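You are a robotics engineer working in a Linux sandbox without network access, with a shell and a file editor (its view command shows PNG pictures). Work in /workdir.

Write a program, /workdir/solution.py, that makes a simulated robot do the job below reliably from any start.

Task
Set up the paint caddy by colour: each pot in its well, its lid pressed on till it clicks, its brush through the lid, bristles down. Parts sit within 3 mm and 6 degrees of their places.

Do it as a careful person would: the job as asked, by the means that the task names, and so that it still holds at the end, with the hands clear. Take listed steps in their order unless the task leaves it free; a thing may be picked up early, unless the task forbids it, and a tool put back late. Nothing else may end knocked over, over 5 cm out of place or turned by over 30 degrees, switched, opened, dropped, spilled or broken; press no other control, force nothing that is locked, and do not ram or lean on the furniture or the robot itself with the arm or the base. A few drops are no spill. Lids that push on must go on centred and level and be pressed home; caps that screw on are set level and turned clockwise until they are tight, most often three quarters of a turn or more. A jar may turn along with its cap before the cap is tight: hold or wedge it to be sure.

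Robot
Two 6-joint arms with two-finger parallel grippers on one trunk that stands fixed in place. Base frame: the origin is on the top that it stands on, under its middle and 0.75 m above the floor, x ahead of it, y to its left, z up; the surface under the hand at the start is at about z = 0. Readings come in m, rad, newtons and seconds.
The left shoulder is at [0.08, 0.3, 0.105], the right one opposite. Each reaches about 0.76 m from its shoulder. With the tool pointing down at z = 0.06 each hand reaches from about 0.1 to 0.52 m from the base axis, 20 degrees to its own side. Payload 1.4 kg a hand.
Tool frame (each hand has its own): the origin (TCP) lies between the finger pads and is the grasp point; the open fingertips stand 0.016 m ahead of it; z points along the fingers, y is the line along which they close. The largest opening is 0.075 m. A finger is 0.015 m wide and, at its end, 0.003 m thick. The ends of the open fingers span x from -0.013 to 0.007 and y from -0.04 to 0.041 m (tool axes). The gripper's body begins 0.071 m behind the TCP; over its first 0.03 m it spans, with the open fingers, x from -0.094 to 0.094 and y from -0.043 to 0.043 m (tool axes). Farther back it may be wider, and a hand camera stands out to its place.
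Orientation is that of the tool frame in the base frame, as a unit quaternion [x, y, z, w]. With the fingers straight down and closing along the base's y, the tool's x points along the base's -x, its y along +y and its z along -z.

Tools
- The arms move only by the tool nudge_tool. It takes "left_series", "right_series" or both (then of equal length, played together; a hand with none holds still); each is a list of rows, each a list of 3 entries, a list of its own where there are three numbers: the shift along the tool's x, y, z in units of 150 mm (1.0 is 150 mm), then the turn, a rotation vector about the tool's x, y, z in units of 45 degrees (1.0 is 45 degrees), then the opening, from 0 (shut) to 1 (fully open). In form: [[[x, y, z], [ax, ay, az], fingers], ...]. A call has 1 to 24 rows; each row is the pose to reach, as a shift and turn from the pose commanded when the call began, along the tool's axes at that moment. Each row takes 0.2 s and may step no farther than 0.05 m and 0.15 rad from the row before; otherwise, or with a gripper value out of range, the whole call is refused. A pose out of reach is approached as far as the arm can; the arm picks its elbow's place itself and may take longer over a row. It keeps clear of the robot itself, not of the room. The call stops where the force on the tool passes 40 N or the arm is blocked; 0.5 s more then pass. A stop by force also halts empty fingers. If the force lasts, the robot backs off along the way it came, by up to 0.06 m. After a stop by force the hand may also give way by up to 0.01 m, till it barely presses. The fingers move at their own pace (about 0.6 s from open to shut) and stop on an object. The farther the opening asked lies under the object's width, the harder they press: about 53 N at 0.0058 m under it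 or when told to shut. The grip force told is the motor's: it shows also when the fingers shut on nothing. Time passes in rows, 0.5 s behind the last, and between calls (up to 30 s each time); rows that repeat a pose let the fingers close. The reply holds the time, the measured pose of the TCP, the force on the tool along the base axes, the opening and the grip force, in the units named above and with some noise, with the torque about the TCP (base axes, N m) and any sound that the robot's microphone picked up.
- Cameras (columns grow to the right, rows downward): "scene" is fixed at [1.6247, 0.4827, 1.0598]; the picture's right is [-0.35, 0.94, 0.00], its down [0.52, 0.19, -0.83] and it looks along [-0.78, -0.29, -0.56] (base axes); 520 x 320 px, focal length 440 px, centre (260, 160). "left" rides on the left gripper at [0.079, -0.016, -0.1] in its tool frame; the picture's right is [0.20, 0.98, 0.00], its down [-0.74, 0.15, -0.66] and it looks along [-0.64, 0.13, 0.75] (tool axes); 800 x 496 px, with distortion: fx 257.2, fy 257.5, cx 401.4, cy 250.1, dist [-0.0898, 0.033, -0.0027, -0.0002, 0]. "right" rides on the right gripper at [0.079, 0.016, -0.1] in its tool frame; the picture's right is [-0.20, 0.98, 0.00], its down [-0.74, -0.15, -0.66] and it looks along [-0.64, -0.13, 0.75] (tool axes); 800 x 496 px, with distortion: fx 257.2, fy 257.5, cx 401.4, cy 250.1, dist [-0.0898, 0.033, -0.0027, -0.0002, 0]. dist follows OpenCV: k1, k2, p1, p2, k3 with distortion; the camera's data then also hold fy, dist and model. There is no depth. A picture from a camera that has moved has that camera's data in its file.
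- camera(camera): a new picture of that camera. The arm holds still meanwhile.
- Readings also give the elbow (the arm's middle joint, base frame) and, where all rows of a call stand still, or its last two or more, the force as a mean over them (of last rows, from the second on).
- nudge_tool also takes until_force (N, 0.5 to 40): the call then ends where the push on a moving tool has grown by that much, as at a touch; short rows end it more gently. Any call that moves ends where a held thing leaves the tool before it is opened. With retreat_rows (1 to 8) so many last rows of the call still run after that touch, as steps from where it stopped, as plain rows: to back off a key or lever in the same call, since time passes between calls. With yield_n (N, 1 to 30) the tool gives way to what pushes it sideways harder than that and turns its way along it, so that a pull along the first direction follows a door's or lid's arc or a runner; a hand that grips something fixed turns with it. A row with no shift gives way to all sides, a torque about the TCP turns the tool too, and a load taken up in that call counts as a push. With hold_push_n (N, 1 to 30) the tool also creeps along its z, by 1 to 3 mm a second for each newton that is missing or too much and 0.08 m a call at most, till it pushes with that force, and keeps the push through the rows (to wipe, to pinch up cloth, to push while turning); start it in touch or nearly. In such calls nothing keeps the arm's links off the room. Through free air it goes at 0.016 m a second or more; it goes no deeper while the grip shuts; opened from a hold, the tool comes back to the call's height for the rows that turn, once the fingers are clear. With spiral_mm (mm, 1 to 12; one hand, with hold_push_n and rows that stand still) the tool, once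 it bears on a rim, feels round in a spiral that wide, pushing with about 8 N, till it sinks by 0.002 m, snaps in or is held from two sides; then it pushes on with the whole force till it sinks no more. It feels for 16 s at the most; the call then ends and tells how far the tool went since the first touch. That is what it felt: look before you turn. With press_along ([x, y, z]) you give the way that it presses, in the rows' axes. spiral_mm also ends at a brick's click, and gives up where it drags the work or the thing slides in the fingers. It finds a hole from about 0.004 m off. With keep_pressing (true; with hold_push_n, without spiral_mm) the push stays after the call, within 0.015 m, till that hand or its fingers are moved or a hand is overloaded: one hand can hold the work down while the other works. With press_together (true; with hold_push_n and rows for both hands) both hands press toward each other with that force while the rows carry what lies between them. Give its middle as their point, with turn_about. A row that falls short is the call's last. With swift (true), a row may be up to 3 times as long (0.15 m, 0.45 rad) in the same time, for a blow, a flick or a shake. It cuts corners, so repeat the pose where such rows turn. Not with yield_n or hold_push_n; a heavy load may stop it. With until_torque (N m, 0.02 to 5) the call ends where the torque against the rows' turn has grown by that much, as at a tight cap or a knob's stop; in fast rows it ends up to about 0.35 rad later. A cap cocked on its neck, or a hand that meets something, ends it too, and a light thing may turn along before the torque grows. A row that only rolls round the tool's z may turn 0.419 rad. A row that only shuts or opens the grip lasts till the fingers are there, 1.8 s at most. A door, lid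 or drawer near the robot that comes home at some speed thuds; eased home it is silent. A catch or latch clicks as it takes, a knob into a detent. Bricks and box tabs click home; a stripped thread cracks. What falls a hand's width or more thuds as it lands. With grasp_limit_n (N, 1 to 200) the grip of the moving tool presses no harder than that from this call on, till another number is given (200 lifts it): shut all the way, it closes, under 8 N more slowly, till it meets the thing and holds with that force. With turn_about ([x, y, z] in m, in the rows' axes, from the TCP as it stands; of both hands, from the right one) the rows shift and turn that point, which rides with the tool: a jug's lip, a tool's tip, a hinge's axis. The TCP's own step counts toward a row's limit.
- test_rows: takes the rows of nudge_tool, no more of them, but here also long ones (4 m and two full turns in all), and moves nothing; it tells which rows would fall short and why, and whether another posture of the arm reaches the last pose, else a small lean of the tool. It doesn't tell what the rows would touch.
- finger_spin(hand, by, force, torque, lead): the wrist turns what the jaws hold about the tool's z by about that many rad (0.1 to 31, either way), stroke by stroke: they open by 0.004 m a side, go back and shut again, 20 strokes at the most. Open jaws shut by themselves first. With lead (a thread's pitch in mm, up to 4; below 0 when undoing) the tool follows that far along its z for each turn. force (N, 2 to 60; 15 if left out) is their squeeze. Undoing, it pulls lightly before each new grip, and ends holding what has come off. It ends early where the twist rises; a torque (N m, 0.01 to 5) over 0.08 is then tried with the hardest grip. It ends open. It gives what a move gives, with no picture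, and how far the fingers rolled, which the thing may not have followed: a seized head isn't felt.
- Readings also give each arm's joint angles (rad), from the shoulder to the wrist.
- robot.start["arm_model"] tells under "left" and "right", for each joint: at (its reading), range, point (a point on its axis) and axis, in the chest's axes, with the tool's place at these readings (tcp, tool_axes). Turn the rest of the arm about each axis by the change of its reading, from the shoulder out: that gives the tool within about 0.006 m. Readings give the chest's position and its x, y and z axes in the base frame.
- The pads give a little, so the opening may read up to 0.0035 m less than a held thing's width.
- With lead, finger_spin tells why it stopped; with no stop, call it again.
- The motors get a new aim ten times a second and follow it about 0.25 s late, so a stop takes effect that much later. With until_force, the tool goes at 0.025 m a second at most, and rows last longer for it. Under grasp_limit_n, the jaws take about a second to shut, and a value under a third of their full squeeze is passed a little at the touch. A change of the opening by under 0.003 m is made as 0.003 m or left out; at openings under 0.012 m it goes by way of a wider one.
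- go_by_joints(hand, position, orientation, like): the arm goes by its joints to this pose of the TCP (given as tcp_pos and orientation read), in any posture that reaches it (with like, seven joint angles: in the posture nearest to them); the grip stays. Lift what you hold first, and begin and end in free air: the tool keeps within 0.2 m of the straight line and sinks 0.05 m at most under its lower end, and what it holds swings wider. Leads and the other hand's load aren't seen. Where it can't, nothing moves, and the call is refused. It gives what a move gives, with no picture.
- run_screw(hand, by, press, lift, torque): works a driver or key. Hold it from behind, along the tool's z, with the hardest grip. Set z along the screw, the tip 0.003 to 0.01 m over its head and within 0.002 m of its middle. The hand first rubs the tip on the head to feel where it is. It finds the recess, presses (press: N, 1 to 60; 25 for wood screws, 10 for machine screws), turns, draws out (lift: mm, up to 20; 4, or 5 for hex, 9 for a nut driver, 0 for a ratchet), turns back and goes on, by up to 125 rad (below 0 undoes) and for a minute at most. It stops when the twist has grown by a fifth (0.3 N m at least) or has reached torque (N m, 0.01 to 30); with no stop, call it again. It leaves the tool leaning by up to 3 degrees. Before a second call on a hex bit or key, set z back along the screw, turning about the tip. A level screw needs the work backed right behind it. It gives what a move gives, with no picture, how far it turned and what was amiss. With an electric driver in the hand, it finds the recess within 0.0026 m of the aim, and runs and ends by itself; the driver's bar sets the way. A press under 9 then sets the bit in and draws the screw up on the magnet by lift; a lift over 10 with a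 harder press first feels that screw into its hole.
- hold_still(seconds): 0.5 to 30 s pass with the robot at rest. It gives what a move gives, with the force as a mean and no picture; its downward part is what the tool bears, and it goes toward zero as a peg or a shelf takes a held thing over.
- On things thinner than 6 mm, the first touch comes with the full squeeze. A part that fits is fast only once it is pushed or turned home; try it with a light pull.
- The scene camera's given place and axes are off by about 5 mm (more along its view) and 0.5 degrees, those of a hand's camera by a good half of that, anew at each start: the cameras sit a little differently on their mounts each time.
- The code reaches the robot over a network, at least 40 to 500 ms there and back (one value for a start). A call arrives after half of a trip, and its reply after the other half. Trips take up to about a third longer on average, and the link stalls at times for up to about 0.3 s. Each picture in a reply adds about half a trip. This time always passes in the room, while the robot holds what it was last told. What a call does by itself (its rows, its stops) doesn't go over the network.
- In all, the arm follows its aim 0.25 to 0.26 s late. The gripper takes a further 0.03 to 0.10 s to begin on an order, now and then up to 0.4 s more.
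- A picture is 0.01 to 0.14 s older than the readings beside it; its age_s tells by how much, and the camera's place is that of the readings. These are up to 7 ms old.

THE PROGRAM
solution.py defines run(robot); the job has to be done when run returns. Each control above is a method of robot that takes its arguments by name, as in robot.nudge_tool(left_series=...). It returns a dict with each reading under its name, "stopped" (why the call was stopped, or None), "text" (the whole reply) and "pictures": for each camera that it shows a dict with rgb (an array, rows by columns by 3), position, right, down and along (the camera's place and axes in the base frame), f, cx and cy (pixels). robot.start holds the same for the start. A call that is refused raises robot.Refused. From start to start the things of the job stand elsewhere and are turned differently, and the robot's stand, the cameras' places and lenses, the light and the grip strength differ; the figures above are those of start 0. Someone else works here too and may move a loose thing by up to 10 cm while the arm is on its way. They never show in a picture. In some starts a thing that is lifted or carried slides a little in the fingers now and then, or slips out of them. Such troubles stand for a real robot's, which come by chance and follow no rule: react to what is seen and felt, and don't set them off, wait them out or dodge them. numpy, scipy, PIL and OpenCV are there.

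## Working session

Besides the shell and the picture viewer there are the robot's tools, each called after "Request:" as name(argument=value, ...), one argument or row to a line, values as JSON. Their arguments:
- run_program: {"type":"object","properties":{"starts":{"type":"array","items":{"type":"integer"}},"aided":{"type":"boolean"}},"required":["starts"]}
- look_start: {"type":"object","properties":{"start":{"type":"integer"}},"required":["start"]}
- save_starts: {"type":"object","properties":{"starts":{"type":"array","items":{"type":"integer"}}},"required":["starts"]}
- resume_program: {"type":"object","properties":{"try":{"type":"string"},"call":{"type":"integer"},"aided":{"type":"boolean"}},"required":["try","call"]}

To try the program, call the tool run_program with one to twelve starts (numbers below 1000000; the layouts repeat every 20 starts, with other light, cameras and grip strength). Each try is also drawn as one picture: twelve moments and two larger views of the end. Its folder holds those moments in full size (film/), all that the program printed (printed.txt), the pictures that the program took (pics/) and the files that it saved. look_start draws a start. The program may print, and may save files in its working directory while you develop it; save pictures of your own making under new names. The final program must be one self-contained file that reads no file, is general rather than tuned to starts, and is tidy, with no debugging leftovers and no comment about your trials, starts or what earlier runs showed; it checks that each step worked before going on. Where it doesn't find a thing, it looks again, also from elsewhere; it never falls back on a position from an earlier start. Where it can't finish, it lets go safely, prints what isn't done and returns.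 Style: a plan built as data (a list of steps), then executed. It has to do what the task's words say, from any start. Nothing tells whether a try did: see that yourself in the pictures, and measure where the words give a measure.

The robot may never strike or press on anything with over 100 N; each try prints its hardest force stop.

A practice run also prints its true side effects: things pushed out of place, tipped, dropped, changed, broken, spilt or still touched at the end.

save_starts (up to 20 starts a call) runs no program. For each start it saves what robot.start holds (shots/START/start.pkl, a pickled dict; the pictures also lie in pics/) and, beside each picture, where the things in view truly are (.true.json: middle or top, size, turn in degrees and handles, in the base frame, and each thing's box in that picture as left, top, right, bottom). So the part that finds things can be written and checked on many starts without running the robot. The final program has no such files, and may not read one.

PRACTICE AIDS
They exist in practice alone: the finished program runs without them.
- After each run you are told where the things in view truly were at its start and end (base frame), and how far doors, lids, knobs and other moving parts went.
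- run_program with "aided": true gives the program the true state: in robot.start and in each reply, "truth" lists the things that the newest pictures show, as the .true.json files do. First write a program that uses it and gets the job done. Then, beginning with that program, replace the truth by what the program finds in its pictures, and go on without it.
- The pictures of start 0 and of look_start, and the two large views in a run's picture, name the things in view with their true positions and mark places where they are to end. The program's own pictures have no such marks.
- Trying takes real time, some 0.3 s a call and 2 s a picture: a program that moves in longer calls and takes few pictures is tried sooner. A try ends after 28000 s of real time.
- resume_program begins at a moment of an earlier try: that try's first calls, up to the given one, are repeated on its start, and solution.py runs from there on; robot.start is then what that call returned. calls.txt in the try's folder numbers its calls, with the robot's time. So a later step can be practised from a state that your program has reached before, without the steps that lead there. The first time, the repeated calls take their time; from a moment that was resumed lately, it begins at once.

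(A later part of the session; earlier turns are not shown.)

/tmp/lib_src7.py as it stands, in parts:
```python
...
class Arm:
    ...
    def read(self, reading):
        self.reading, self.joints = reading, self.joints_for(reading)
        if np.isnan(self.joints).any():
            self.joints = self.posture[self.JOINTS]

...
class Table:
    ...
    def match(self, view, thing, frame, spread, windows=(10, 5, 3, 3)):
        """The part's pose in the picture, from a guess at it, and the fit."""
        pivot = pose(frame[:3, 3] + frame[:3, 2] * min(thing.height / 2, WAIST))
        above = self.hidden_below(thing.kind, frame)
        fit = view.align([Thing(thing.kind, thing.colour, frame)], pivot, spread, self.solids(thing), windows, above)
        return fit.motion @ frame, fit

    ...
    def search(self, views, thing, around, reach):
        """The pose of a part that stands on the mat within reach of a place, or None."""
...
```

View /workdir/v.png

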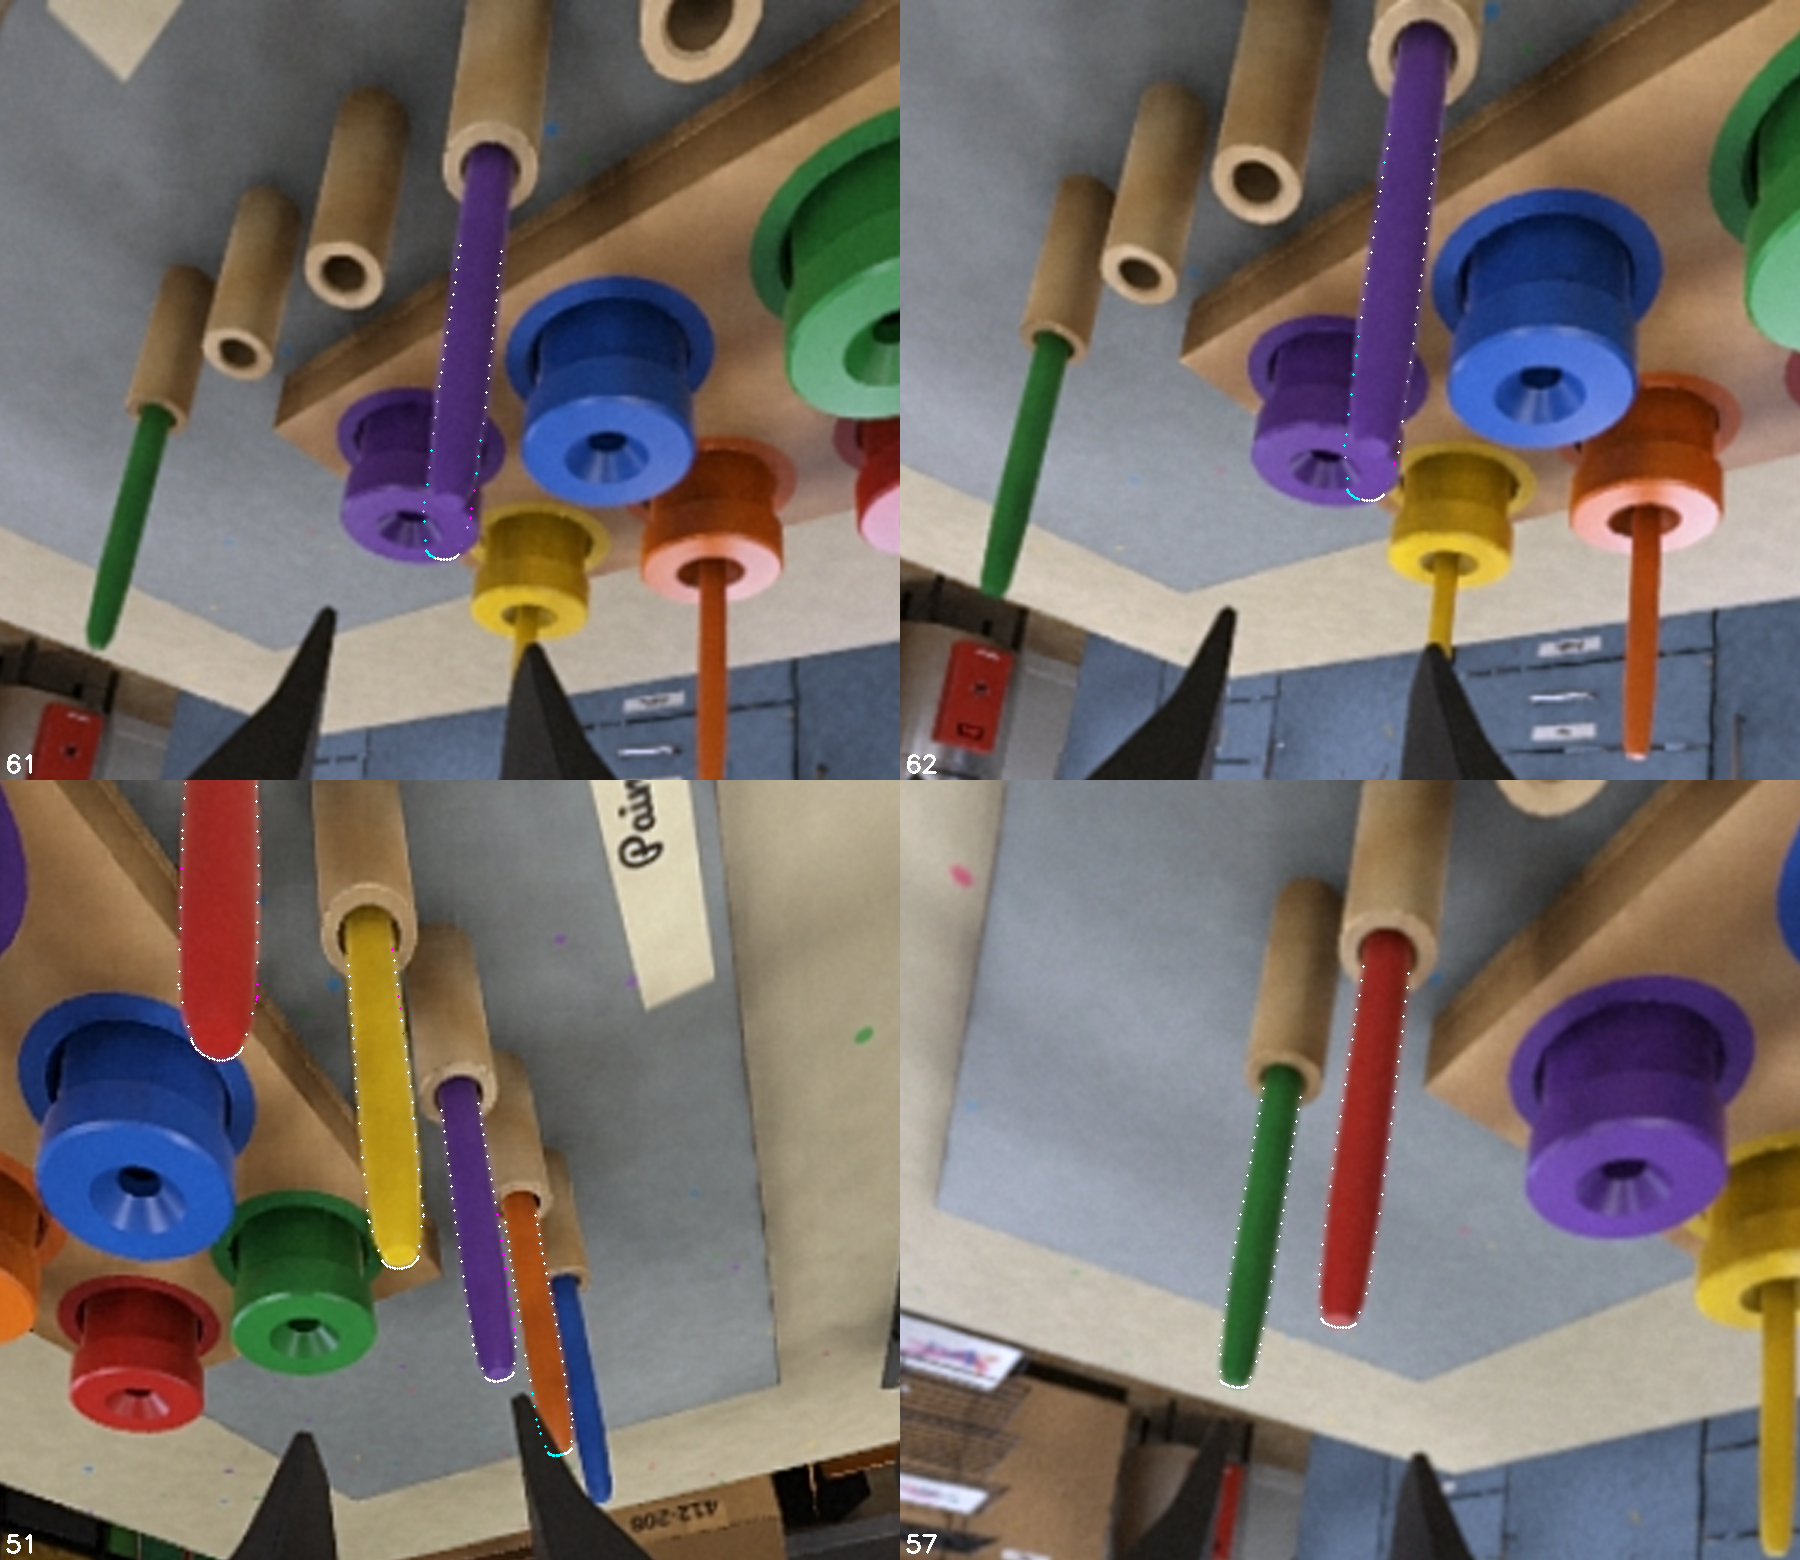

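```bash
cd /workdir; export OMP_NUM_THREADS=1; grep -n "p8[789] " runs/013_start30/printed.txt | cut -c1-170; cat runs/01[023]*/printed.txt | grep "check .* lid" | sed 's/.*<[0-9]* s//' | sort | head -20 | tr '\n' ' '; echo; cat runs/01[023]*/printed.txt | grep "check .* pot" | sed 's/.*<[0-9]* s//' | sort | head -20 | tr '\n' ' '; echo;  cat runs/01[023]*/printed.txt | grep "inspect" | sed 's/.*inspect//' | sort -t's' -k2 | awk '{print $2,$4,$5}' | sort | awk '{a[$1]=a[$1]" "$2"/"$3} END{for(k in a) print k, substr(a[k],1,420)}'; grep -h "placed.*False" runs/01[023]*/printed.txt | cut -c1-150
```

```text
860:[606 p87 947s] sight right <134 s0.97 c0.36> off [ 1.4  0.7  1.2  0.1 -0.3 -0.1]
861:[606 p87 947s] check purple brush [ 11.6  -2.9 -12. ] ax[-0.  0.] <1 s0.02 c0.68>
862:[606 p87 947s] GONE purple brush <1 s0.02 c0.68>
863:[606 p87 947s] search purple brush [276. -96.   9.] [0.4] -> [274.  -98.6   9.1] ax[ 0. -0.] <16 s0.80 c0.26>
866:[606 p87 947s] TROUBLE None
867:[607 p87 949s] go right 2 [[303.0, -65.0, 222.0], [296.0, -14.0, 202.0]]
868:[609 p88 952s] sight right <185 s0.99 c0.48> off [-0.9 11.8  2.   0.3  1.4 -0.3]
869:[609 p88 952s] inspect red lid <43 s1.00 c0.61>
870:[609 p88 952s] inspect red brush <69 s1.00 c0.90>
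871:[609 p88 952s] inspect orange lid <16 s1.00 c0.23>
872:[609 p88 952s] inspect orange brush <49 s1.00 c0.64>
873:[609 p88 952s] inspect yellow lid <10 s0.24 c0.60>
874:[609 p88 952s] inspect yellow brush <36 s0.95 c0.50>
875:[609 p88 952s] inspect green lid <36 s0.95 c0.54>
876:[609 p88 952s] inspect green brush <68 s1.00 c0.88>
877:[609 p88 952s] inspect blue lid <36 s0.97 c0.53>
878:[609 p88 952s] inspect blue brush <52 s1.00 c0.68>
879:[609 p88 952s] inspect purple lid <38 s1.00 c0.54>
880:[609 p88 952s] find yellow lid
881:[609 p88 952s] go right 2 [[295.0, -15.0, 202.0], [307.0, -413.0, 210.0]]
882:[610 p88 960s] go left 2 [[310.0, 417.0, 209.0], [319.0, -50.0, 209.0]]
883:[613 p89 967s] sight left <107 s0.95 c0.29> off [-5.3  5.7 -1.   0.7  0.8  0.5]
884:[613 p89 967s] check yellow lid [-0.3 -0.5 -0. ] ax[0. 0.] <36 s0.95 c0.54>
885:[613 p89 967s] check purple brush [5.  5.  0.6] ax[-6.7 -6.2] <17 s0.27 c0.82>
886:[613 p89 967s] search purple brush [284. -36.   9.] [0.4] -> [283.1 -33.3   9.1] ax[0. 0.] <19 s0.61 c0.41>
887:[613 p89 967s] find purple brush
888:[613 p89 967s] go left 2 [[314.0, -48.0, 211.0], [305.0, 415.0, 210.0]]
889:[615 p89 975s] go right 2 [[308.0, -412.0, 210.0], [165.0, -168.0, 202.0]]
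0.02 c0.64> 0.02 c0.69> 0.06 c0.24> 0.70 c0.61> 0.74 c0.67> 0.87 c0.64> 0.91 c0.63> 0.91 c0.64> 0.91 c0.64> 0.91 c0.66> 0.93 c0.59> 0.93 c0.63> 0.93 c0.63> 0.93 c0.64> 0.93 c0.64> 0.93 c0.64> 0.93 c0.64> 0.93 c0.66> 0.93 c0.66> 0.93 c0.66> 
0.07 c0.56> 0.70 c0.86> 0.72 c0.86> 0.72 c0.86> 0.72 c0.86> 0.72 c0.86> 0.72 c0.86> 0.74 c0.78> 0.74 c0.82> 0.74 c0.84> 0.74 c0.84> 0.75 c0.78> 0.76 c0.79> 0.76 c0.82> 0.76 c0.84> 0.76 c0.84> 0.77 c0.86> 0.77 c0.86> 0.77 c0.88> 0.77 c0.88> 
lid  s0.05/c0.27> s0.07/c0.20> s0.24/c0.60> s0.27/c0.37> s0.32/c0.63> s0.38/c0.23> s0.39/c0.40> s0.45/c0.47> s0.58/c0.51> s0.72/c0.51> s0.76/c0.47> s0.89/c0.40> s0.90/c0.30> s0.90/c0.59> s0.90/c0.59> s0.90/c0.60> s0.90/c0.74> s0.91/c0.16> s0.91/c0.49> s0.91/c0.49> s0.91/c0.49> s0.92/c0.37> s0.92/c0.53> s0.92/c0.54> s0.92/c0.54> s0.92/c0.54> s0.92/c0.54> s0.92/c0.54> s0.92/c0.56> s0.92/c0.56> s0.92/c0.56> s0.93/c0.59> s0.
pot  s0.22/c0.18> s0.29/c0.14> s0.29/c0.14> s0.33/c0.12> s0.41/c0.35> s0.43/c0.14> s0.56/c0.37> s0.57/c0.14> s0.57/c0.14> s0.60/c0.10> s0.60/c0.10> s0.62/c0.16> s0.67/c0.12> s0.75/c0.08> s0.75/c0.08> s0.75/c0.08> s0.78/c0.18> s0.78/c0.18> s0.78/c0.18> s0.80/c0.10> s0.80/c0.10> s0.80/c0.10> s0.83/c0.12> s0.86/c0.14> s0.88/c0.16> s1.00/c0.06> s1.00/c0.08> s1.00/c0.08> s1.00/c0.14> s1.00/c0.16>
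brush  s0.00/c0.00> s0.00/c0.00> s0.24/c0.96> s0.43/c0.09> s0.76/c0.92> s0.80/c0.84> s0.80/c0.91> s0.88/c0.87> s0.89/c0.92> s0.90/c0.89> s0.91/c0.58> s0.91/c0.84> s0.91/c0.84> s0.91/c0.87> s0.92/c0.64> s0.92/c0.81> s0.93/c0.89> s0.94/c0.83> s0.94/c0.89> s0.94/c0.91> s0.95/c0.50> s0.95/c0.76> s0.96/c0.92> s0.97/c0.51> s0.97/c0.51> s0.97/c0.75> s0.97/c0.91> s0.97/c0.97> s0.98/c0.82> s0.98/c0.83> s0.98/c0.83> s0.98/c0.84> s0.
[420 p53 532s] placed orange brush False home True TRUE mid [432. -76.  96.] tilt 5 mine-true [ 0.6 -6.7 -1.5]
[494 p62 618s] placed red brush True home False TRUE mid [432.  13.  96.] tilt 5 mine-true [-0.4 -9.9 -0.3]
[591 p71 708s] placed blue brush True home False TRUE mid [343. -74.  96.] tilt 5 mine-true [-1.9 -7.8 -0.2]
[656 p77 770s] placed green brush True home False TRUE mid [344.  12.  96.] tilt 4 mine-true [-0.4 -7.2 -0.2]
[477 p62 663s] placed orange brush True home False TRUE mid [431. -75.  96.] tilt 5 mine-true [-5.2 -1.5 -0.3]
[532 p68 727s] placed red brush True home False TRUE mid [432.  15.  96.] tilt 5 mine-true [-6.2 -0.5 -0.3]
[619 p77 824s] placed blue brush True home False TRUE mid [345. -75.  96.] tilt 4 mine-true [-6.3 -1.3 -0.2]
[373 p52 554s] placed yellow lid True home False TRUE mid [403. 312.  17.] tilt 0 mine-true [-13.8   2.8  -1.4]
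[486 p69 698s] placed yellow lid True home False TRUE mid [402. 312.  17.] tilt 0 mine-true [-14.3   2.8  -1.2]
[603 p83 857s] placed yellow lid True home False TRUE mid [403. 312.  17.] tilt 0 mine-true [-14.5   2.9  -1.1]
[711 p95 1004s] placed yellow lid True home False TRUE mid [403. 310.  17.] tilt 0 mine-true [-13.6   3.2  -0.7]
[816 p108 1146s] placed yellow lid True home False TRUE mid [397. 320.  17.] tilt 0 mine-true [-14.6   3.   -0.7]
[1117 p145 1498s] placed yellow lid True home False TRUE mid [404. 312.  17.] tilt 0 mine-true [-14.4   3.4  -1.2]
[1258 p170 1664s] placed yellow lid True home False TRUE mid [403. 313.  17.] tilt 0 mine-true [-14.3   3.9  -0.3]
[1517 p210 2012s] placed yellow lid True home False TRUE mid [403. 312.  17.] tilt 0 mine-true [-15.7   2.8  -1. ]
[1652 p234 2178s] placed yellow lid True home False TRUE mid [403. 311.  17.] tilt 0 mine-true [-14.4   4.1  -1. ]
[1771 p251 2332s] placed yellow lid True home False TRUE mid [403. 311.  17.] tilt 0 mine-true [-14.    3.6  -0.9]
[1914 p275 2505s] placed yellow lid True home False TRUE mid [403. 311.  17.] tilt 0 mine-true [-13.9   3.5  -0.8]
[403 p54 636s] placed yellow brush True home False TRUE mid [ 432. -165.   96.] tilt 2 mine-true [10.9 -3.5 -0.1]
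[67 p19 155s] placed yellow pot True home False TRUE mid [299.  61.  37.] tilt 0 mine-true [ 0.4 -1.2  0.1]
[542 p72 734s] placed blue brush True home False TRUE mid [ 344. -123.   96.] tilt 3 mine-true [-0.3 -1.9 -0.1]
[526 p69 744s] placed orange brush True home False TRUE mid [215. 125.  96.] tilt 3 mine-true [-14.2   1.7  -0.1]
[424 p58 595s] placed orange brush True home False TRUE mid [ 432. -175.   96.] tilt 3 mine-true [ 2.2  1.5 -0.1]
[452 p61 622s] placed orange brush True home False TRUE mid [ 432. -174.   96.] tilt 3 mine-true [ 1.8  1.2 -0.2]
[509 p67 679s] placed red brush True home False TRUE mid [432. -88.  96.] tilt 5 mine-true [ 1.7  1.4 -0.2]
[550 p68 765s] placed green brush True home False TRUE mid [345.  11.  96.] tilt 4 mine-true [ 2.9  2.4 -0.2]
[503 p64 785s] placed purple brush False home False 
[536 p66 725s] placed blue brush True home False TRUE mid [343. -25.  96.] tilt 5 mine-true [ 4.7 -3.  -0.3]
[444 p57 702s] placed orange brush True home False TRUE mid [432. -76.  96.] tilt 4 mine-true [-4.2  4.6 -0.2]
[504 p63 775s] placed red brush True home False TRUE mid [432.  13.  96.] tilt 3 mine-true [-3.6  4.2 -0.2]
[537 p69 715s] placed green brush True home False TRUE mid [347.  15.  96.] tilt 3 mine-true [-2.1 11.5 -0. ]
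[415 p55 636s] placed yellow brush True home False TRUE mid [ 432. -161.   96.] tilt 2 mine-true [ 1.7 -0.1 -0.1]
```

```bash
cd /workdir; export OMP_NUM_THREADS=1; cat > dev/t_tip.py <<'EOF'
import pickle,glob,sys,re,numpy as np
np.set_printoptions(precision=1,suppress=True,linewidth=200)
for d in sorted(sum([glob.glob('runs/%s*'%a) for a in sys.argv[1:]],[])):
    st,log=pickle.load(open(d+'/log.pkl','rb'))
    if not st.get('truth'): continue
    L=open(d+'/printed.txt').read().splitlines()
    num=lambda l:int(re.match(r'\[(\d+)',l).group(1))
    for i,l in enumerate(L):
        m=re.search(r'\] left ([-\d.]+) (\w+) (brush) $',l)
        if not m: continue
        n=num(l); pl=[k for k in L[i:i+25] if 'placed' in k]
        if not pl: continue
        e=num(pl[0])
        side=[s for s in('left','right') if s+'_series' in log[n-1][1]][0]
        tcp=np.array(log[n-1][2][side+'_tcp_pos'][:2])
        def get(k,name):
            ts=[t for t in log[k-1][2]['truth'] if name in t['name']]
            return min(ts,key=lambda t:np.linalg.norm(t['centre'][:2]-tcp))
        try: b=[get(k,'brush') for k in (n,e-2,e-1,e)]; p=get(e,'pot')
        except ValueError: continue
        print(d[5:],n,side[0],m.group(2)[:3],'left',m.group(1),' | '.join('%s z%.0f t%d'%((np.array(x['centre'][:2])-p['centre'][:2])*1000,x['centre'][2]*1000-96,x['tilt']) for x in b),L[i-1].split(']',1)[1][-42:], '<<<<' if b[-1]['tilt']>1 else '')
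EOF
python3 dev/t_tip.py 010 012 013 | cut -c1-190
```

```text
010_start1 385 r yel left 0.8 [ 0. -1.] z0 t1 | [1. 0.] z0 t0 | [ 1. -1.] z0 t0 | [ 1. -1.] z0 t0 .  0.3 0.8] [ 2.9 -4.3 -1.9] [1.7 0.2 0.3] 
010_start1 417 r ora left 1.5 [-1.  1.] z0 t3 | [-3. -2.] z0 t5 | [-3. -2.] z0 t5 | [-3. -2.] z0 t5  1.5] [ 10.7 -16.   -2.4] [ 0.  -0.1  1.5] <<<<
010_start1 459 r ora left 1.7 [0. 1.] z0 t1 | [1. 1.] z0 t1 | [1. 1.] z0 t1 | [1. 1.] z0 t1 0.6 1.7] [  5.7 -16.7  -2. ] [1.5 0.4 3. ] 
010_start1 491 r red left 2.1 [0. 1.] z0 t2 | [-2. -2.] z0 t5 | [-2. -2.] z0 t5 | [-2. -2.] z0 t5  2.1] [  9.8 -20.6   6. ] [-1.1  0.9  3.3] <<<<
010_start1 523 r red left 1.8 [-1.  1.] z0 t2 | [1. 0.] z0 t1 | [1. 0.] z0 t1 | [1. 0.] z0 t1 0.2 1.8] [  6.8 -18.9  -4.9] [0.7 1.6 2.5] 
010_start1 556 r pur left 1.3 [ 0. -1.] z0 t2 | [1. 0.] z0 t0 | [1. 0.] z0 t0 | [1. 0.] z0 t0 0.2 1.3] [  8.8 -16.   -2.7] [1.  0.1 4.3] 
010_start1 588 r blu left 1.6 [-1.  0.] z0 t3 | [-4.  0.] z0 t5 | [-4.  0.] z0 t5 | [-4.  0.] z0 t5  1.6] [  9.4 -15.5  -0.8] [-0.2  1.4  3.3] <<<<
010_start1 620 r blu left 2.6 [-1.  1.] z0 t2 | [0. 1.] z0 t1 | [0. 1.] z0 t1 | [0. 1.] z0 t1  2.6] [ 13.1 -15.5  -4.4] [-0.5  0.3  6.5] 
010_start1 653 r gre left 2.1 [-1.  0.] z0 t2 | [-2. -3.] z0 t4 | [-2. -3.] z0 t4 | [-2. -3.] z0 t4  2.1] [ 23.5 -24.4  -3.8] [ 0.1 -0.2  2. ] <<<<
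010_start1 687 r gre left 2.8 [0. 0.] z0 t2 | [1. 0.] z0 t1 | [1. 0.] z0 t1 | [1. 0.] z0 t1 1.1 2.8] [ 14.2 -18.9  -3.8] [1.7 0.1 6.1] 
010_start11 441 r yel left -0.6 [-2.  0.] z0 t1 | [0. 0.] z0 t0 | [0. 0.] z0 t0 | [0. 0.] z0 t0   0.8 -0.6] [-0.5 -5.2 -1.5] [1.4 0.1 1.3] 
010_start11 474 r ora left 1.1 [-2.  0.] z0 t3 | [-4. -2.] z0 t5 | [-4. -2.] z0 t5 | [-4. -2.] z0 t5 1.  1.1] [ 10.5 -16.9  -8.5] [1.8 1.2 1.7] <<<<
010_start11 501 r ora left 1.4 [0. 1.] z0 t0 | [0. 1.] z0 t0 | [1. 0.] z0 t0 | [1. 0.] z0 t0 .8 0.7 1.4] [-2.8  0.2 -4.9] [1.9 1.3 4.3] 
010_start11 529 l red left 0.9 [0. 1.] z0 t2 | [-3.  1.] z0 t5 | [-3.  1.] z0 t5 | [-3.  1.] z0 t5  0.9] [-12.9 -14.9   1.8] [-1.7  0.5 -1. ] <<<<
010_start11 554 l red left 0.9 [0. 1.] z0 t0 | [1. 1.] z0 t0 | [1. 1.] z0 t0 | [1. 1.] z0 t0 .   0.9] [-6.7 -7.1  0.5] [-0.6  0.2  1.3] 
010_start11 583 r pur left 1.1 [0. 0.] z0 t1 | [1. 0.] z0 t0 | [ 1. -1.] z0 t0 | [ 1. -1.] z0 t0 0.4 1.1] [  2.2  -1.6 -10.8] [0.9 0.3 1. ] 
010_start11 616 r blu left 1.7 [-1. -1.] z0 t3 | [-2. -1.] z0 t4 | [-2. -1.] z0 t4 | [-2. -1.] z0 t4 0.7 1.7] [ 15.3 -15.8  -8. ] [0.2 1.5 5.1] <<<<
010_start11 651 r blu left 2.3 [-1.  0.] z0 t2 | [1. 1.] z0 t0 | [1. 1.] z0 t0 | [1. 1.] z0 t0  2.3] [ 20.1 -25.2  -6.2] [-0.3  0.6  7.8] 
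010_start11 686 r gre left 1.7 [-1.  0.] z0 t2 | [1. 0.] z0 t1 | [1. 0.] z0 t1 | [1. 0.] z0 t1  1.7] [ 19.1 -17.1   8.8] [-1.7 -0.3  1.7] 
010_start18 846 l gre left 2.1 [0. 0.] z0 t1 | [1. 0.] z0 t1 | [1. 0.] z0 t1 | [1. 0.] z0 t1  2.1] [-19.3 -17.1   2.7] [ 0.4 -0.4  5.6] 
010_start18 873 l blu left 1.1 [0. 1.] z0 t1 | [1. 1.] z0 t0 | [1. 1.] z0 t0 | [1. 1.] z0 t0 .4  1.1] [-2.9 -8.3  3.5] [ 1.1 -0.5  1. ] 
010_start18 901 l pur left 0.7 [ 1. -1.] z0 t0 | [ 1. -1.] z0 t0 | [ 1. -1.] z0 t0 | [ 1. -1.] z0 t0  -0.3  0.7] [-3.3 -4.8  2.1] [2.2 0.5 0.8] 
010_start18 934 l red left 1.8 [0. 0.] z0 t1 | [-2.  2.] z0 t3 | [-2.  2.] z0 t3 | [-2.  2.] z0 t3  1.8] [-20.1 -13.2   6.8] [-0.1  0.3  4.6] <<<<
010_start18 970 l ora left 2.2 [1. 0.] z0 t1 | [1. 0.] z0 t1 | [1. 0.] z0 t1 | [1. 0.] z0 t1  2.2] [-25.7 -16.4   3.3] [-1.6  1.4  6.4] 
010_start6 400 r yel left 0.9 [-1. -1.] z0 t1 | [-2. -2.] z0 t2 | [-2. -2.] z0 t2 | [-2. -2.] z0 t2 .6 0.2 0.9] [ 2.  -5.5 -4.3] [1.9 0.3 1.6] <<<<
010_start6 430 r yel left 1.1 [0. 0.] z0 t1 | [0. 0.] z0 t1 | [0. 0.] z0 t1 | [0. 0.] z0 t1 1.1 1.1] [  2.5 -14.9   0.2] [2.  0.1 3.1] 
010_start6 463 r ora left 1.5 [0. 1.] z0 t1 | [1. 1.] z0 t1 | [1. 1.] z0 t1 | [1. 1.] z0 t1 0.6 1.5] [  7.4 -15.2  -4.6] [2.  1.4 2.6] 
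010_start6 497 l red left 2.0 [0. 0.] z0 t2 | [1. 0.] z0 t2 | [1. 0.] z0 t2 | [1. 0.] z0 t2  2. ] [-13.7 -13.7   0.8] [ 1.7 -0.8  3.8] <<<<
010_start6 532 r pur left 1.3 [0. 0.] z0 t1 | [2. 0.] z0 t0 | [2. 0.] z0 t0 | [2. 0.] z0 t0  1.3] [ -1.1 -18.8   5.2] [-1.1 -1.9  1.3] 
010_start6 563 r blu left 1.9 [ 0. -1.] z0 t2 | [1. 0.] z0 t1 | [1. 0.] z0 t1 | [1. 0.] z0 t1  1.9] [ 15.5 -15.6  -4.5] [ 1.  -0.4  4.9] 
010_start6 591 r gre left 0.6 [-1.  0.] z0 t0 | [ 0. -1.] z0 t0 | [-1.  0.] z0 t0 | [-1.  0.] z0 t0   0.2  0.6] [-0.5 -2.5  1. ] [1.9 1.7 1.5] 
012_start13 424 r yel left 0.5 [1. 1.] z2 t1 | [1. 1.] z0 t0 | [1. 1.] z0 t0 | [1. 1.] z0 t0 .2 0.1 0.5] [-0.1 10.  -6. ] [2.9 0.1 1.3] 
012_start13 453 r ora left 0.6 [-1.  0.] z1 t1 | [1. 1.] z0 t1 | [0. 0.] z0 t0 | [0. 0.] z0 t0  -0.1  0.6] [ 0.9 -3.1  1.3] [2.  1.3 0.6] 
012_start13 481 r red left 0.7 [0. 0.] z1 t1 | [0. 0.] z0 t0 | [0. 0.] z0 t0 | [0. 0.] z0 t0 .2 0.5 0.7] [ 5.1 -1.   1.7] [0.8 1.  0.9] 
012_start13 509 r pur left 0.1 [ 0. -1.] z1 t0 | [ 0. -1.] z0 t0 | [ 1. -1.] z0 t0 | [ 1. -1.] z0 t0  -0.3  0.1] [ 2.   2.9 -3.3] [0.8 0.5 1.6] 
012_start13 539 r blu left -0.2 [ 0. -1.] z0 t1 | [-2.  1.] z0 t2 | [-2.  2.] z0 t3 | [-2.  2.] z0 t3   0.8 -0.2] [ 6.3  2.1 -7.7] [2.8 2.  1.1] <<<<
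012_start13 568 r blu left -0.3 [ 0. -1.] z0 t1 | [ 1. -1.] z0 t0 | [ 1. -1.] z0 t0 | [ 1. -1.] z0 t0   0.3 -0.3] [ 5.3 -2.8  0.2] [1.6 0.2 1.6] 
012_start13 598 r gre left -0.2 [0. 1.] z1 t0 | [0. 1.] z0 t0 | [0. 1.] z0 t0 | [0. 1.] z0 t0  -0.  -0.2] [-3.6  1.6  5.2] [2.1 1.5 0.9] 
012_start18 405 l gre left 0.4 [ 1. -2.] z0 t1 | [ 1. -1.] z0 t0 | [ 1. -1.] z0 t0 | [ 1. -1.] z0 t0 .1  0.4] [ 0.7 -8.8  1.9] [ 1.4 -0.9  2. ] 
012_start18 434 l blu left -0.2 [1. 0.] z2 t1 | [1. 0.] z0 t0 | [1. 0.] z0 t0 | [1. 0.] z0 t0 .7 -0.2] [ 3.6 -6.5 -0.1] [ 0.7 -0.9  1.6] 
012_start18 463 l pur left 0.8 [-1.  0.] z4 t0 | [-1.  0.] z0 t0 | [-1.  0.] z0 t0 | [-1.  0.] z0 t0 .   0.8] [ 0.9 -2.7 -0.2] [-1.7  1.4 -1.3] 
012_start18 493 l red left -0.7 [ 0. -1.] z0 t1 | [-2.  0.] z0 t1 | [-1.  0.] z0 t0 | [-1.  0.] z0 t0  -0.  -0.7] [2.6 3.1 2.9] [ 0.4 -0.8  1.1] 
012_start18 523 l ora left 0.1 [ 1. -1.] z0 t0 | [-2.  1.] z0 t3 | [-2.  1.] z0 t3 | [-2.  1.] z0 t3 .4  0.1] [-5.5 -3.1 -8.2] [ 0.8 -0.5  3. ] <<<<
012_start18 552 l ora left 0.7 [0. 0.] z1 t1 | [1. 0.] z0 t1 | [1. 0.] z0 t1 | [1. 0.] z0 t1 .3  0.7] [-2.6 -3.5 14. ] [ 0.4 -0.2  0.3] 
012_start18 581 l yel left 0.4 [0. 0.] z1 t1 | [-1.  0.] z0 t1 | [0. 0.] z0 t0 | [0. 0.] z0 t0 .3 0.4 0.4] [1.8 3.5 2.9] [ 0.6 -0.2  0.6] 
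012_start5 392 r yel left -1.2 [-2.  0.] z0 t1 | [1. 0.] z0 t1 | [0. 0.] z0 t0 | [0. 0.] z0 t0   0.1 -1.2] [ 1.6 -1.7 -1.7] [2.3 0.  0.9] 
012_start5 421 r ora left 0.5 [0. 0.] z1 t1 | [-3.  0.] z0 t3 | [-3.  0.] z0 t3 | [-3.  0.] z0 t3   0.1  0.5] [ 3.4  6.5 -5.1] [2.2 0.6 0.7] <<<<
012_start5 449 r ora left 0.6 [1. 0.] z1 t1 | [-3.  1.] z0 t3 | [-3.  1.] z0 t3 | [-3.  1.] z0 t3 .7 1.  0.6] [ 3.5 -4.2  2. ] [3.  0.1 1.4] <<<<
012_start5 478 r ora left 0.4 [0. 0.] z2 t1 | [1. 1.] z0 t0 | [1. 1.] z0 t0 | [1. 1.] z0 t0 .1  0.4] [ 7.  -8.4 -0.8] [ 1.3 -0.4  1.1] 
012_start5 506 r red left 1.1 [0. 0.] z1 t2 | [-3. -1.] z0 t5 | [-3. -1.] z0 t5 | [-3. -1.] z0 t5  -0.3  1.1] [ 1.3 -7.7  2.8] [1.4 1.2 1.3] <<<<
012_start5 536 r red left -0.2 [0. 0.] z0 t1 | [1. 1.] z0 t1 | [1. 1.] z0 t1 | [1. 1.] z0 t1  -0.1 -0.2] [ 4.6 -1.1 -0.9] [1.4 1.3 2.2] 
012_start5 565 r pur left -0.1 [0. 0.] z2 t1 | [1. 0.] z0 t0 | [1. 0.] z0 t0 | [1. 0.] z0 t0   0.4 -0.1] [ 0.8 -2.8  4.9] [1.3 0.1 1.1] 
012_start5 593 r blu left -0.3 [0. 0.] z0 t1 | [1. 0.] z0 t0 | [1. 0.] z0 t0 | [1. 0.] z0 t0   0.5 -0.3] [ 1.7 -0.1  3.1] [1.7 1.  1.2] 
012_start5 631 r gre left 1.0 [1. 0.] z0 t1 | [1. 0.] z0 t0 | [1. 0.] z0 t0 | [1. 0.] z0 t0  -0.3  1. ] [ 4.1 -1.3 -1.8] [1.8 1.5 1. ] 
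012_start9 395 r yel left -0.0 [-1. -1.] z1 t0 | [-1. -1.] z0 t0 | [-1. -1.] z0 t0 | [-1. -1.] z0 t0   0.2 -0. ] [ 1.1 -1.3  0.5] [3.3 1.8 1.6] 
012_start9 422 r ora left 0.3 [-2.  1.] z1 t2 | [0. 1.] z0 t0 | [0. 2.] z0 t0 | [0. 2.] z0 t0  -0.5  0.3] [-1.1 -6.2 -2.4] [2.6 0.6 0.3] 
012_start9 448 r red left 1.2 [2. 4.] z1 t1 | [-1.  0.] z0 t0 | [-1.  0.] z0 t0 | [-1.  0.] z0 t0   0.   1.2] [-6.   2.2  5.2] [1.  1.6 1.7] 
012_start9 476 r pur left 0.6 [ 0. -1.] z2 t1 | [ 0. -1.] z0 t0 | [ 1. -1.] z0 t0 | [ 1. -1.] z0 t0  -0.7  0.6] [ 1.3 -3.7 -0.7] [1.4 0.8 1.1] 
012_start9 503 r blu left -0.8 [-1.  0.] z0 t2 | [1. 0.] z0 t0 | [0. 0.] z0 t0 | [0. 0.] z0 t0  -0.4 -0.8] [ 2.9 -2.2 -0.5] [2.2 1.3 2. ] 
012_start9 547 r gre left 1.6 [0. 3.] z0 t2 | [-2. -2.] z0 t4 | [-2. -2.] z0 t4 | [-2. -2.] z0 t4  1.6] [ 10.2 -10.2  -2.1] [-0.7 -1.2  5.5] <<<<
012_start9 583 r gre left 0.5 [1. 1.] z0 t1 | [1. 0.] z0 t0 | [1. 0.] z0 t0 | [1. 0.] z0 t0  -0.2  0.5] [-5.   4.6 -0.3] [1.1 1.6 1. ] 
013_start28 400 r yel left 0.4 [0. 0.] z2 t1 | [0. 0.] z0 t0 | [ 0. -1.] z0 t0 | [ 0. -1.] z0 t0  -0.5  0.4] [-9.  -0.3 -1. ] [2.1 0.8 0.3] 
013_start28 427 r ora left -1.1 [1. 1.] z0 t0 | [1. 1.] z0 t0 | [1. 1.] z0 t0 | [1. 1.] z0 t0  -0.1 -1.1] [-0.2  3.6 -0.6] [2.1 2.1 0.2] 
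013_start28 457 l red left -0.5 [0. 0.] z0 t1 | [2. 0.] z0 t0 | [2. 0.] z0 t0 | [2. 0.] z0 t0 .7 -0.5] [-3.1 -4.5  3.4] [ 1.4 -2.6  1.2] 
013_start28 486 r pur left -0.7 [-1. -1.] z1 t0 | [-1. -1.] z0 t0 | [-1. -1.] z0 t0 | [-1. -1.] z0 t0  -0.2 -0.7] [-0.9 -4.5 -0.8] [1.8 0.6 1.5] 
013_start28 516 r blu left 0.5 [0. 1.] z2 t1 | [1. 1.] z0 t0 | [1. 1.] z0 t0 | [1. 1.] z0 t0 .5 0.5 0.5] [ 1.6 -1.9  0.8] [1.5 0.2 0.4] 
013_start28 541 r gre left 0.8 [-1.  1.] z4 t1 | [2. 2.] z0 t3 | [2. 2.] z0 t3 | [2. 2.] z0 t3 .1  0.8] [-12.    7.6   5.3] [0.9 1.6 1. ] <<<<
013_start30 410 r yel left 0.4 [-1. -1.] z1 t1 | [-1. -1.] z0 t1 | [ 0. -1.] z0 t0 | [ 0. -1.] z0 t0   1.1  0.4] [ 1.9 -0.2 -0.1] [2.2 0.7 0.6] 
013_start30 437 r ora left 0.3 [-1.  1.] z0 t1 | [1. 1.] z0 t0 | [1. 1.] z0 t0 | [1. 1.] z0 t0  -0.1  0.3] [-7.8  8.9 -4.4] [2.  2.3 1.1] 
013_start30 467 l red left 0.2 [-2. -1.] z3 t1 | [-1. -1.] z0 t0 | [-1. -1.] z0 t0 | [-1. -1.] z0 t0 .7  0.2] [ 4.8 -4.7 -3.6] [ 2.5 -1.5  1.8] 
013_start30 500 l pur left 1.0 [-8.  4.] z2 t3 | [-8.  4.] z-3 t18 | [-8.  4.] z-3 t18 | [-8.  4.] z-3 t18 0.  1. ] [-4.3 -7.9 -2. ] [ 2.3 -1.5  1. ] <<<<
013_start30 547 r blu left -1.8 [-4. -5.] z6 t2 | [0. 0.] z0 t0 | [0. 0.] z0 t0 | [0. 0.] z0 t0   0.  -1.8] [-4.   3.1 -3.2] [2.  3.1 2.8] 
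013_start30 577 r gre left 0.8 [-1.  1.] z0 t1 | [-1.  1.] z0 t0 | [0. 1.] z0 t0 | [0. 1.] z0 t0 .1 0.4 0.8] [-1.5 -2.4  4.7] [1.  3.  2.8] 
013_start32 418 r yel left 0.7 [1. 0.] z2 t1 | [1. 1.] z0 t0 | [1. 1.] z0 t0 | [1. 1.] z0 t0 .8 1.  0.7] [ 5.8 -9.4 -7.1] [2.6 0.8 0.5] 
013_start32 446 r ora left 0.5 [0. 1.] z1 t0 | [1. 1.] z0 t0 | [1. 1.] z0 t0 | [1. 1.] z0 t0 .9 0.6 0.5] [-5.9  7.1 -5.2] [1.9 0.8 0.3] 
013_start32 475 l red left 0.6 [-1.  1.] z2 t1 | [1. 0.] z0 t1 | [0. 1.] z0 t0 | [0. 1.] z0 t0  0.6] [ -4.6 -10.    0.9] [ 1.7 -1.8  0.8] 
013_start32 504 r pur left 0.8 [ 0. -1.] z1 t1 | [ 1. -1.] z0 t0 | [ 1. -1.] z0 t0 | [ 1. -1.] z0 t0 0.  0.8] [ 0.3 -1.8  0.6] [ 1.6  0.7 -0.1] 
013_start32 533 r blu left 0.9 [0. 1.] z1 t2 | [-3. -1.] z0 t5 | [-3. -1.] z0 t5 | [-3. -1.] z0 t5 .1 0.4 0.9] [ 5.1 -5.   1.8] [1.4 2.2 1.5] <<<<
013_start32 561 r blu left 0.2 [-1.  0.] z0 t1 | [0. 0.] z0 t0 | [0. 1.] z0 t0 | [0. 1.] z0 t0 .4 1.6 0.2] [ 5.9 -2.9  2.4] [2.5 2.6 1.9] 
013_start32 591 r gre left 0.6 [0. 0.] z0 t1 | [1. 0.] z0 t0 | [1. 0.] z0 t0 | [1. 0.] z0 t0 .5 0.3 0.6] [ 7.3 -1.3  0.5] [2.3 3.  2.4] 
013_start34 411 r yel left 0.4 [-1. -1.] z3 t1 | [ 0. -1.] z0 t0 | [ 0. -1.] z0 t0 | [ 0. -1.] z0 t0   1.   0.4] [ 3.4 -2.4 -4.3] [2.3 1.7 1.6] 
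013_start34 441 r ora left 0.1 [-1.  1.] z2 t2 | [-3. -3.] z0 t4 | [-3. -3.] z0 t4 | [-3. -3.] z0 t4 .1 1.3 0.1] [ 2.1 -8.6  0.5] [2.2 1.1 0.9] <<<<
013_start34 471 r ora left -0.3 [-1.  1.] z1 t0 | [-1.  2.] z0 t1 | [0. 1.] z0 t0 | [0. 1.] z0 t0  -0.6 -0.3] [-0.1 -1.6 -3.1] [2.  1.  0.3] 
013_start34 501 r red left -0.4 [-1.  1.] z0 t2 | [-3. -2.] z0 t3 | [-3. -2.] z0 t3 | [-3. -2.] z0 t3   0.2 -0.4] [-3.8  1.   0.8] [2.1 0.8 1.3] <<<<
013_start34 529 r red left 0.1 [0. 1.] z1 t1 | [0. 0.] z0 t1 | [0. 0.] z0 t1 | [0. 0.] z0 t1   0.3  0.1] [ 2.3 -3.9 -3.3] [2.1 1.5 0.8] 
013_start34 558 r pur left 0.3 [-1. -1.] z2 t1 | [0. 0.] z0 t0 | [0. 0.] z0 t0 | [0. 0.] z0 t0 .1  0.3] [ -1.1 -10.   -5.7] [1.8 0.2 1. ] 
013_start34 584 r blu left -0.5 [ 0. -1.] z1 t2 | [ 2. -1.] z0 t0 | [ 2. -1.] z0 t0 | [ 2. -1.] z0 t0  -0.5 -0.5] [ 2.  -4.9 -3.9] [2.  2.9 1.2] 
013_start34 612 r gre left -0.6 [-1.  0.] z0 t1 | [1. 0.] z0 t0 | [1. 0.] z0 t0 | [1. 0.] z0 t0 .  -0.6] [  2.5 -11.6  -3.7] [0.3 1.5 0.7] 
013_start36 392 r yel left 0.1 [-1. -1.] z1 t1 | [ 0. -1.] z0 t0 | [ 0. -1.] z0 t0 | [ 0. -1.] z0 t0 .5  0.1] [-0.3 -4.  -3.9] [-0.4  0.4  0.3] 
013_start36 420 r ora left -0.4 [ 1. -1.] z0 t1 | [ 2. -1.] z0 t0 | [ 2. -1.] z0 t0 | [ 2. -1.] z0 t0 .6 -0.4] [-7.   9.4 -2. ] [-0.3 -0.2 -0.2] 
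013_start36 448 r red left 0.9 [0. 1.] z1 t0 | [0. 0.] z0 t0 | [0. 0.] z0 t0 | [0. 0.] z0 t0 .3 1.  0.9] [ 6.6 -8.5 -0.3] [1.4 1.5 1.3] 
013_start36 477 r pur left -0.9 [ 0. -1.] z0 t1 | [ 0. -1.] z0 t0 | [ 1. -1.] z0 t0 | [ 1. -1.] z0 t0   0.1 -0.9] [-0.9 -0.1 -1.1] [1.6 0.9 1.7] 
013_start36 505 r blu left 0.5 [ 1. -1.] z0 t1 | [1. 0.] z0 t1 | [1. 0.] z0 t1 | [1. 0.] z0 t1 .1 0.1 0.5] [-1.   3.2 -6. ] [1.9 1.6 1.7] 
013_start36 558 r gre left -0.8 [-4. -4.] z8 t4 | [1. 1.] z0 t0 | [1. 1.] z0 t0 | [1. 1.] z0 t0   0.6 -0.8] [ 1.4 -4.7 -0.4] [3.6 3.8 1.2] 
013_start37 389 r yel left 1.0 [0. 0.] z3 t0 | [ 0. -1.] z0 t0 | [0. 0.] z0 t0 | [0. 0.] z0 t0 .  0.1 1. ] [-1.3  3.7 -6.2] [2.1 0.7 1.3] 
013_start37 418 r ora left 0.8 [0. 2.] z2 t1 | [ 0. -1.] z0 t0 | [ 0. -1.] z0 t0 | [ 0. -1.] z0 t0 .6 0.5 0.8] [-5.4  8.2 -1.5] [1.5 0.  1.5] 
013_start37 449 l red left 0.1 [0. 1.] z0 t0 | [0. 1.] z0 t0 | [1. 1.] z0 t0 | [1. 1.] z0 t0 .4  0.1] [-3.2  1.4  5.9] [ 1.4 -1.3  0.5] 
013_start37 478 r pur left 1.2 [-1. -1.] z3 t1 | [0. 0.] z0 t0 | [ 0. -1.] z0 t0 | [ 0. -1.] z0 t0  -0.5  1.2] [ 2.8 -9.2 -1.7] [1.7 0.6 2. ] 
013_start37 506 r blu left 1.0 [0. 0.] z2 t1 | [1. 0.] z0 t0 | [1. 0.] z0 t0 | [1. 0.] z0 t0 0.  0.  1.] [-3.1 -0.4  1.4] [0.8 1.8 1.2] 
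013_start37 534 r gre left -0.7 [-1.  2.] z4 t3 | [2. 2.] z0 t3 | [2. 2.] z0 t3 | [2. 2.] z0 t3 -0.7] [-17.1  10.2  -1.2] [-0.4  0.5 -1.2] <<<<
013_start37 563 r gre left -0.2 [-1.  0.] z1 t1 | [ 1. -1.] z0 t1 | [ 0. -1.] z0 t0 | [ 0. -1.] z0 t0  -0.2 -0.2] [ 1.8 -5.2  1. ] [2.3 1.9 0.9] 
013_start39 412 r yel left 0.3 [0. 0.] z1 t1 | [-2.  2.] z0 t2 | [-2.  2.] z0 t2 | [-2.  2.] z0 t2  -0.4  0.3] [-2.4 -6.2 -2.4] [1.5 0.6 0.6] <<<<
013_start39 439 r yel left 1.0 [0. 0.] z2 t1 | [1. 0.] z0 t0 | [1. 0.] z0 t0 | [1. 0.] z0 t0   0.5  1. ] [ 5.3 -0.7 -3.1] [0.8 1.1 1.4] 
013_start39 467 r ora left 0.2 [-1.  1.] z1 t1 | [0. 1.] z0 t0 | [0. 1.] z0 t0 | [0. 1.] z0 t0  -0.3  0.2] [ 0.3 -2.2 -3.7] [2.5 0.8 2.2] 
013_start39 497 l red left -0.4 [0. 2.] z3 t0 | [0. 2.] z0 t0 | [0. 2.] z0 t0 | [0. 2.] z0 t0 .2 -0.4] [-0.9 -3.7  0.2] [ 2.  -2.1  1.2] 
013_start39 528 r pur left 1.1 [ 0. -1.] z2 t1 | [ 1. -1.] z0 t1 | [ 1. -1.] z0 t1 | [ 1. -1.] z0 t1 .7 0.5 1.1] [ 4.1 -7.5 -4.5] [1.3 1.  1.3] 
013_start39 557 r blu left 0.2 [-1.  0.] z0 t1 | [1. 1.] z0 t0 | [1. 0.] z0 t0 | [1. 0.] z0 t0  -0.   0.2] [ 0.  -2.3 -1.9] [0.3 0.6 0.7] 
013_start39 584 r gre left 0.2 [0. 2.] z0 t1 | [1. 1.] z0 t0 | [1. 1.] z0 t0 | [1. 1.] z0 t0 .7 0.1 0.2] [-2.2 -1.9  2.7] [1.  1.2 1.4] 
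```

```bash
cd /workdir; export OMP_NUM_THREADS=1; python3 - <<'EOF'
import pickle
st,log=pickle.load(open('runs/013_start32/log.pkl','rb'))
for k in (533,535):
  for t in log[k-1][2]['truth']:
    if 'brush' in t['name']: print(t)
EOF
cat > dev/t_tip2.py <<'EOF'
import pickle,glob,sys,re,numpy as np
from scipy.spatial.transform import Rotation
np.set_printoptions(precision=1,suppress=True,linewidth=200)
vec=lambda s:np.array([float(v) for v in re.findall(r'-?\d+\.?\d*',s)])
R={}
for d in sorted(sum([glob.glob('runs/%s*'%a) for a in sys.argv[1:]],[])):
    st,log=pickle.load(open(d+'/log.pkl','rb'))
    if not st.get('truth'): continue
    L=open(d+'/printed.txt').read().splitlines()
    num=lambda l:int(re.match(r'\[(\d+)',l).group(1))
    for i,l in enumerate(L):
        m=re.search(r'\] left ([-\d.]+) (\w+) (brush) $',l)
        if not m: continue
        n=num(l); pl=[k for k in L[i:i+25] if 'placed' in k]
        if not pl: continue
        e=num(pl[0])
        side=[s for s in('left','right') if s+'_series' in log[n-1][1]][0]
        tcp=np.array(log[n-1][2][side+'_tcp_pos'][:2]); Rm=Rotation.from_quat(log[n-1][2][side+'_orientation']).as_matrix()
        fw=-Rm[:2,0]/np.linalg.norm(Rm[:2,0]); A=np.array([fw,np.array([-fw[1],fw[0]])*(1 if side=='right' else -1)])
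        def get(k,name):
            ts=[t for t in log[k-1][2]['truth'] if name in t['name']]
            return min(ts,key=lambda t:np.linalg.norm(t['centre'][:2]-tcp))
        try: a,b=[get(k,'brush') for k in (n,e)]
        except ValueError: continue
        v=vec([k for k in L[:i] if 'sink' in k][-1].split('sink')[1]); mine=A@np.r_[v[5],-v[4]]
        d_=A@(np.array(a['centre'][:2])-b['centre'][:2])*1000
        if b['tilt']==0 and a['tilt']<3: R.setdefault(side,[]).append(np.r_[d_/.075,mine,d_/.075-mine])
        elif b['tilt']>1: print('fell toward',-d_, 'mine',mine)
for k,a in R.items(): a=np.array(a); print(k,len(a),'true, mine, true-mine lean (mrad fwd, lat)',a.mean(0),a.std(0))
EOF
python3 dev/t_tip2.py 012 013
```

```text
{'name': 'stubby brush', 'centre': [0.435, 0.065, 0.096], 'size': [0.011, 0.011, 0.15], 'yaw': 30.0, 'tilt': 0, 'foot_top_z': [0.021, 0.171]}
{'name': 'stubby brush', 'centre': [0.434, -0.023, 0.096], 'size': [0.011, 0.011, 0.15], 'yaw': -44.0, 'tilt': 0, 'foot_top_z': [0.021, 0.171]}
{'name': 'stubby brush', 'centre': [0.434, -0.113, 0.096], 'size': [0.011, 0.011, 0.15], 'yaw': -53.0, 'tilt': 0, 'foot_top_z': [0.021, 0.171]}
{'name': 'stubby brush', 'centre': [0.25, -0.15, 0.084], 'size': [0.011, 0.011, 0.15], 'yaw': 0.0, 'tilt': 0, 'foot_top_z': [0.009, 0.159]}
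{'name': 'stubby brush', 'centre': [0.346, -0.023, 0.097], 'size': [0.011, 0.011, 0.15], 'yaw': -15.0, 'tilt': 2, 'foot_top_z': [0.022, 0.172]}
{'name': 'stubby brush', 'centre': [0.347, -0.113, 0.096], 'size': [0.011, 0.011, 0.15], 'yaw': -22.0, 'tilt': 0, 'foot_top_z': [0.021, 0.171]}
{'name': 'stubby brush', 'centre': [0.435, 0.065, 0.096], 'size': [0.011, 0.011, 0.15], 'yaw': 30.0, 'tilt': 0, 'foot_top_z': [0.021, 0.171]}
{'name': 'stubby brush', 'centre': [0.434, -0.023, 0.096], 'size': [0.011, 0.011, 0.15], 'yaw': -44.0, 'tilt': 0, 'foot_top_z': [0.021, 0.171]}
{'name': 'stubby brush', 'centre': [0.434, -0.113, 0.096], 'size': [0.011, 0.011, 0.15], 'yaw': -53.0, 'tilt': 0, 'foot_top_z': [0.021, 0.171]}
{'name': 'stubby brush', 'centre': [0.25, -0.15, 0.084], 'size': [0.011, 0.011, 0.15], 'yaw': 0.0, 'tilt': 0, 'foot_top_z': [0.009, 0.159]}
{'name': 'stubby brush', 'centre': [0.343, -0.025, 0.096], 'size': [0.011, 0.011, 0.15], 'yaw': -15.0, 'tilt': 5, 'foot_top_z': [0.021, 0.171]}
{'name': 'stubby brush', 'centre': [0.347, -0.113, 0.096], 'size': [0.011, 0.011, 0.15], 'yaw': -22.0, 'tilt': 0, 'foot_top_z': [0.021, 0.171]}
fell toward [-0.5  3.6] mine [-0.9 -6.6]
fell toward [-3.5  0.6] mine [-6.1 -1.8]
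fell toward [-2.9  0.8] mine [ 5.4 -5. ]
fell toward [-3.3  2.5] mine [-5.2 -1.6]
fell toward [-3.1  0.7] mine [-7.3  2.8]
fell toward [-5.1 -1.8] mine [-14.4   1. ]
fell toward [ 2.8 -1.5] mine [14.   2.7]
fell toward [-0. -0.] mine [-8.4  3.1]
fell toward [-3.6  0.5] mine [-7.1 -0.4]
fell toward [-3.9 -2.2] mine [-8.3  3.1]
fell toward [-3.5 -0.9] mine [3.3 2.2]
fell toward [ 2.1 -2.2] mine [19.4  4.5]
fell toward [-1.1  2.6] mine [-4.8  4.6]
right 48 true, mine, true-mine lean (mrad fwd, lat) [-8.8  6.1 -1.1  0.3 -7.7  5.8] [17.9  8.2  5.7  2.7 18.   7.7]
left 10 true, mine, true-mine lean (mrad fwd, lat) [-2.7  4.3 -2.6  2.1 -0.1  2.2] [10.7  6.1  4.2  3.3  9.6  6.6]
```

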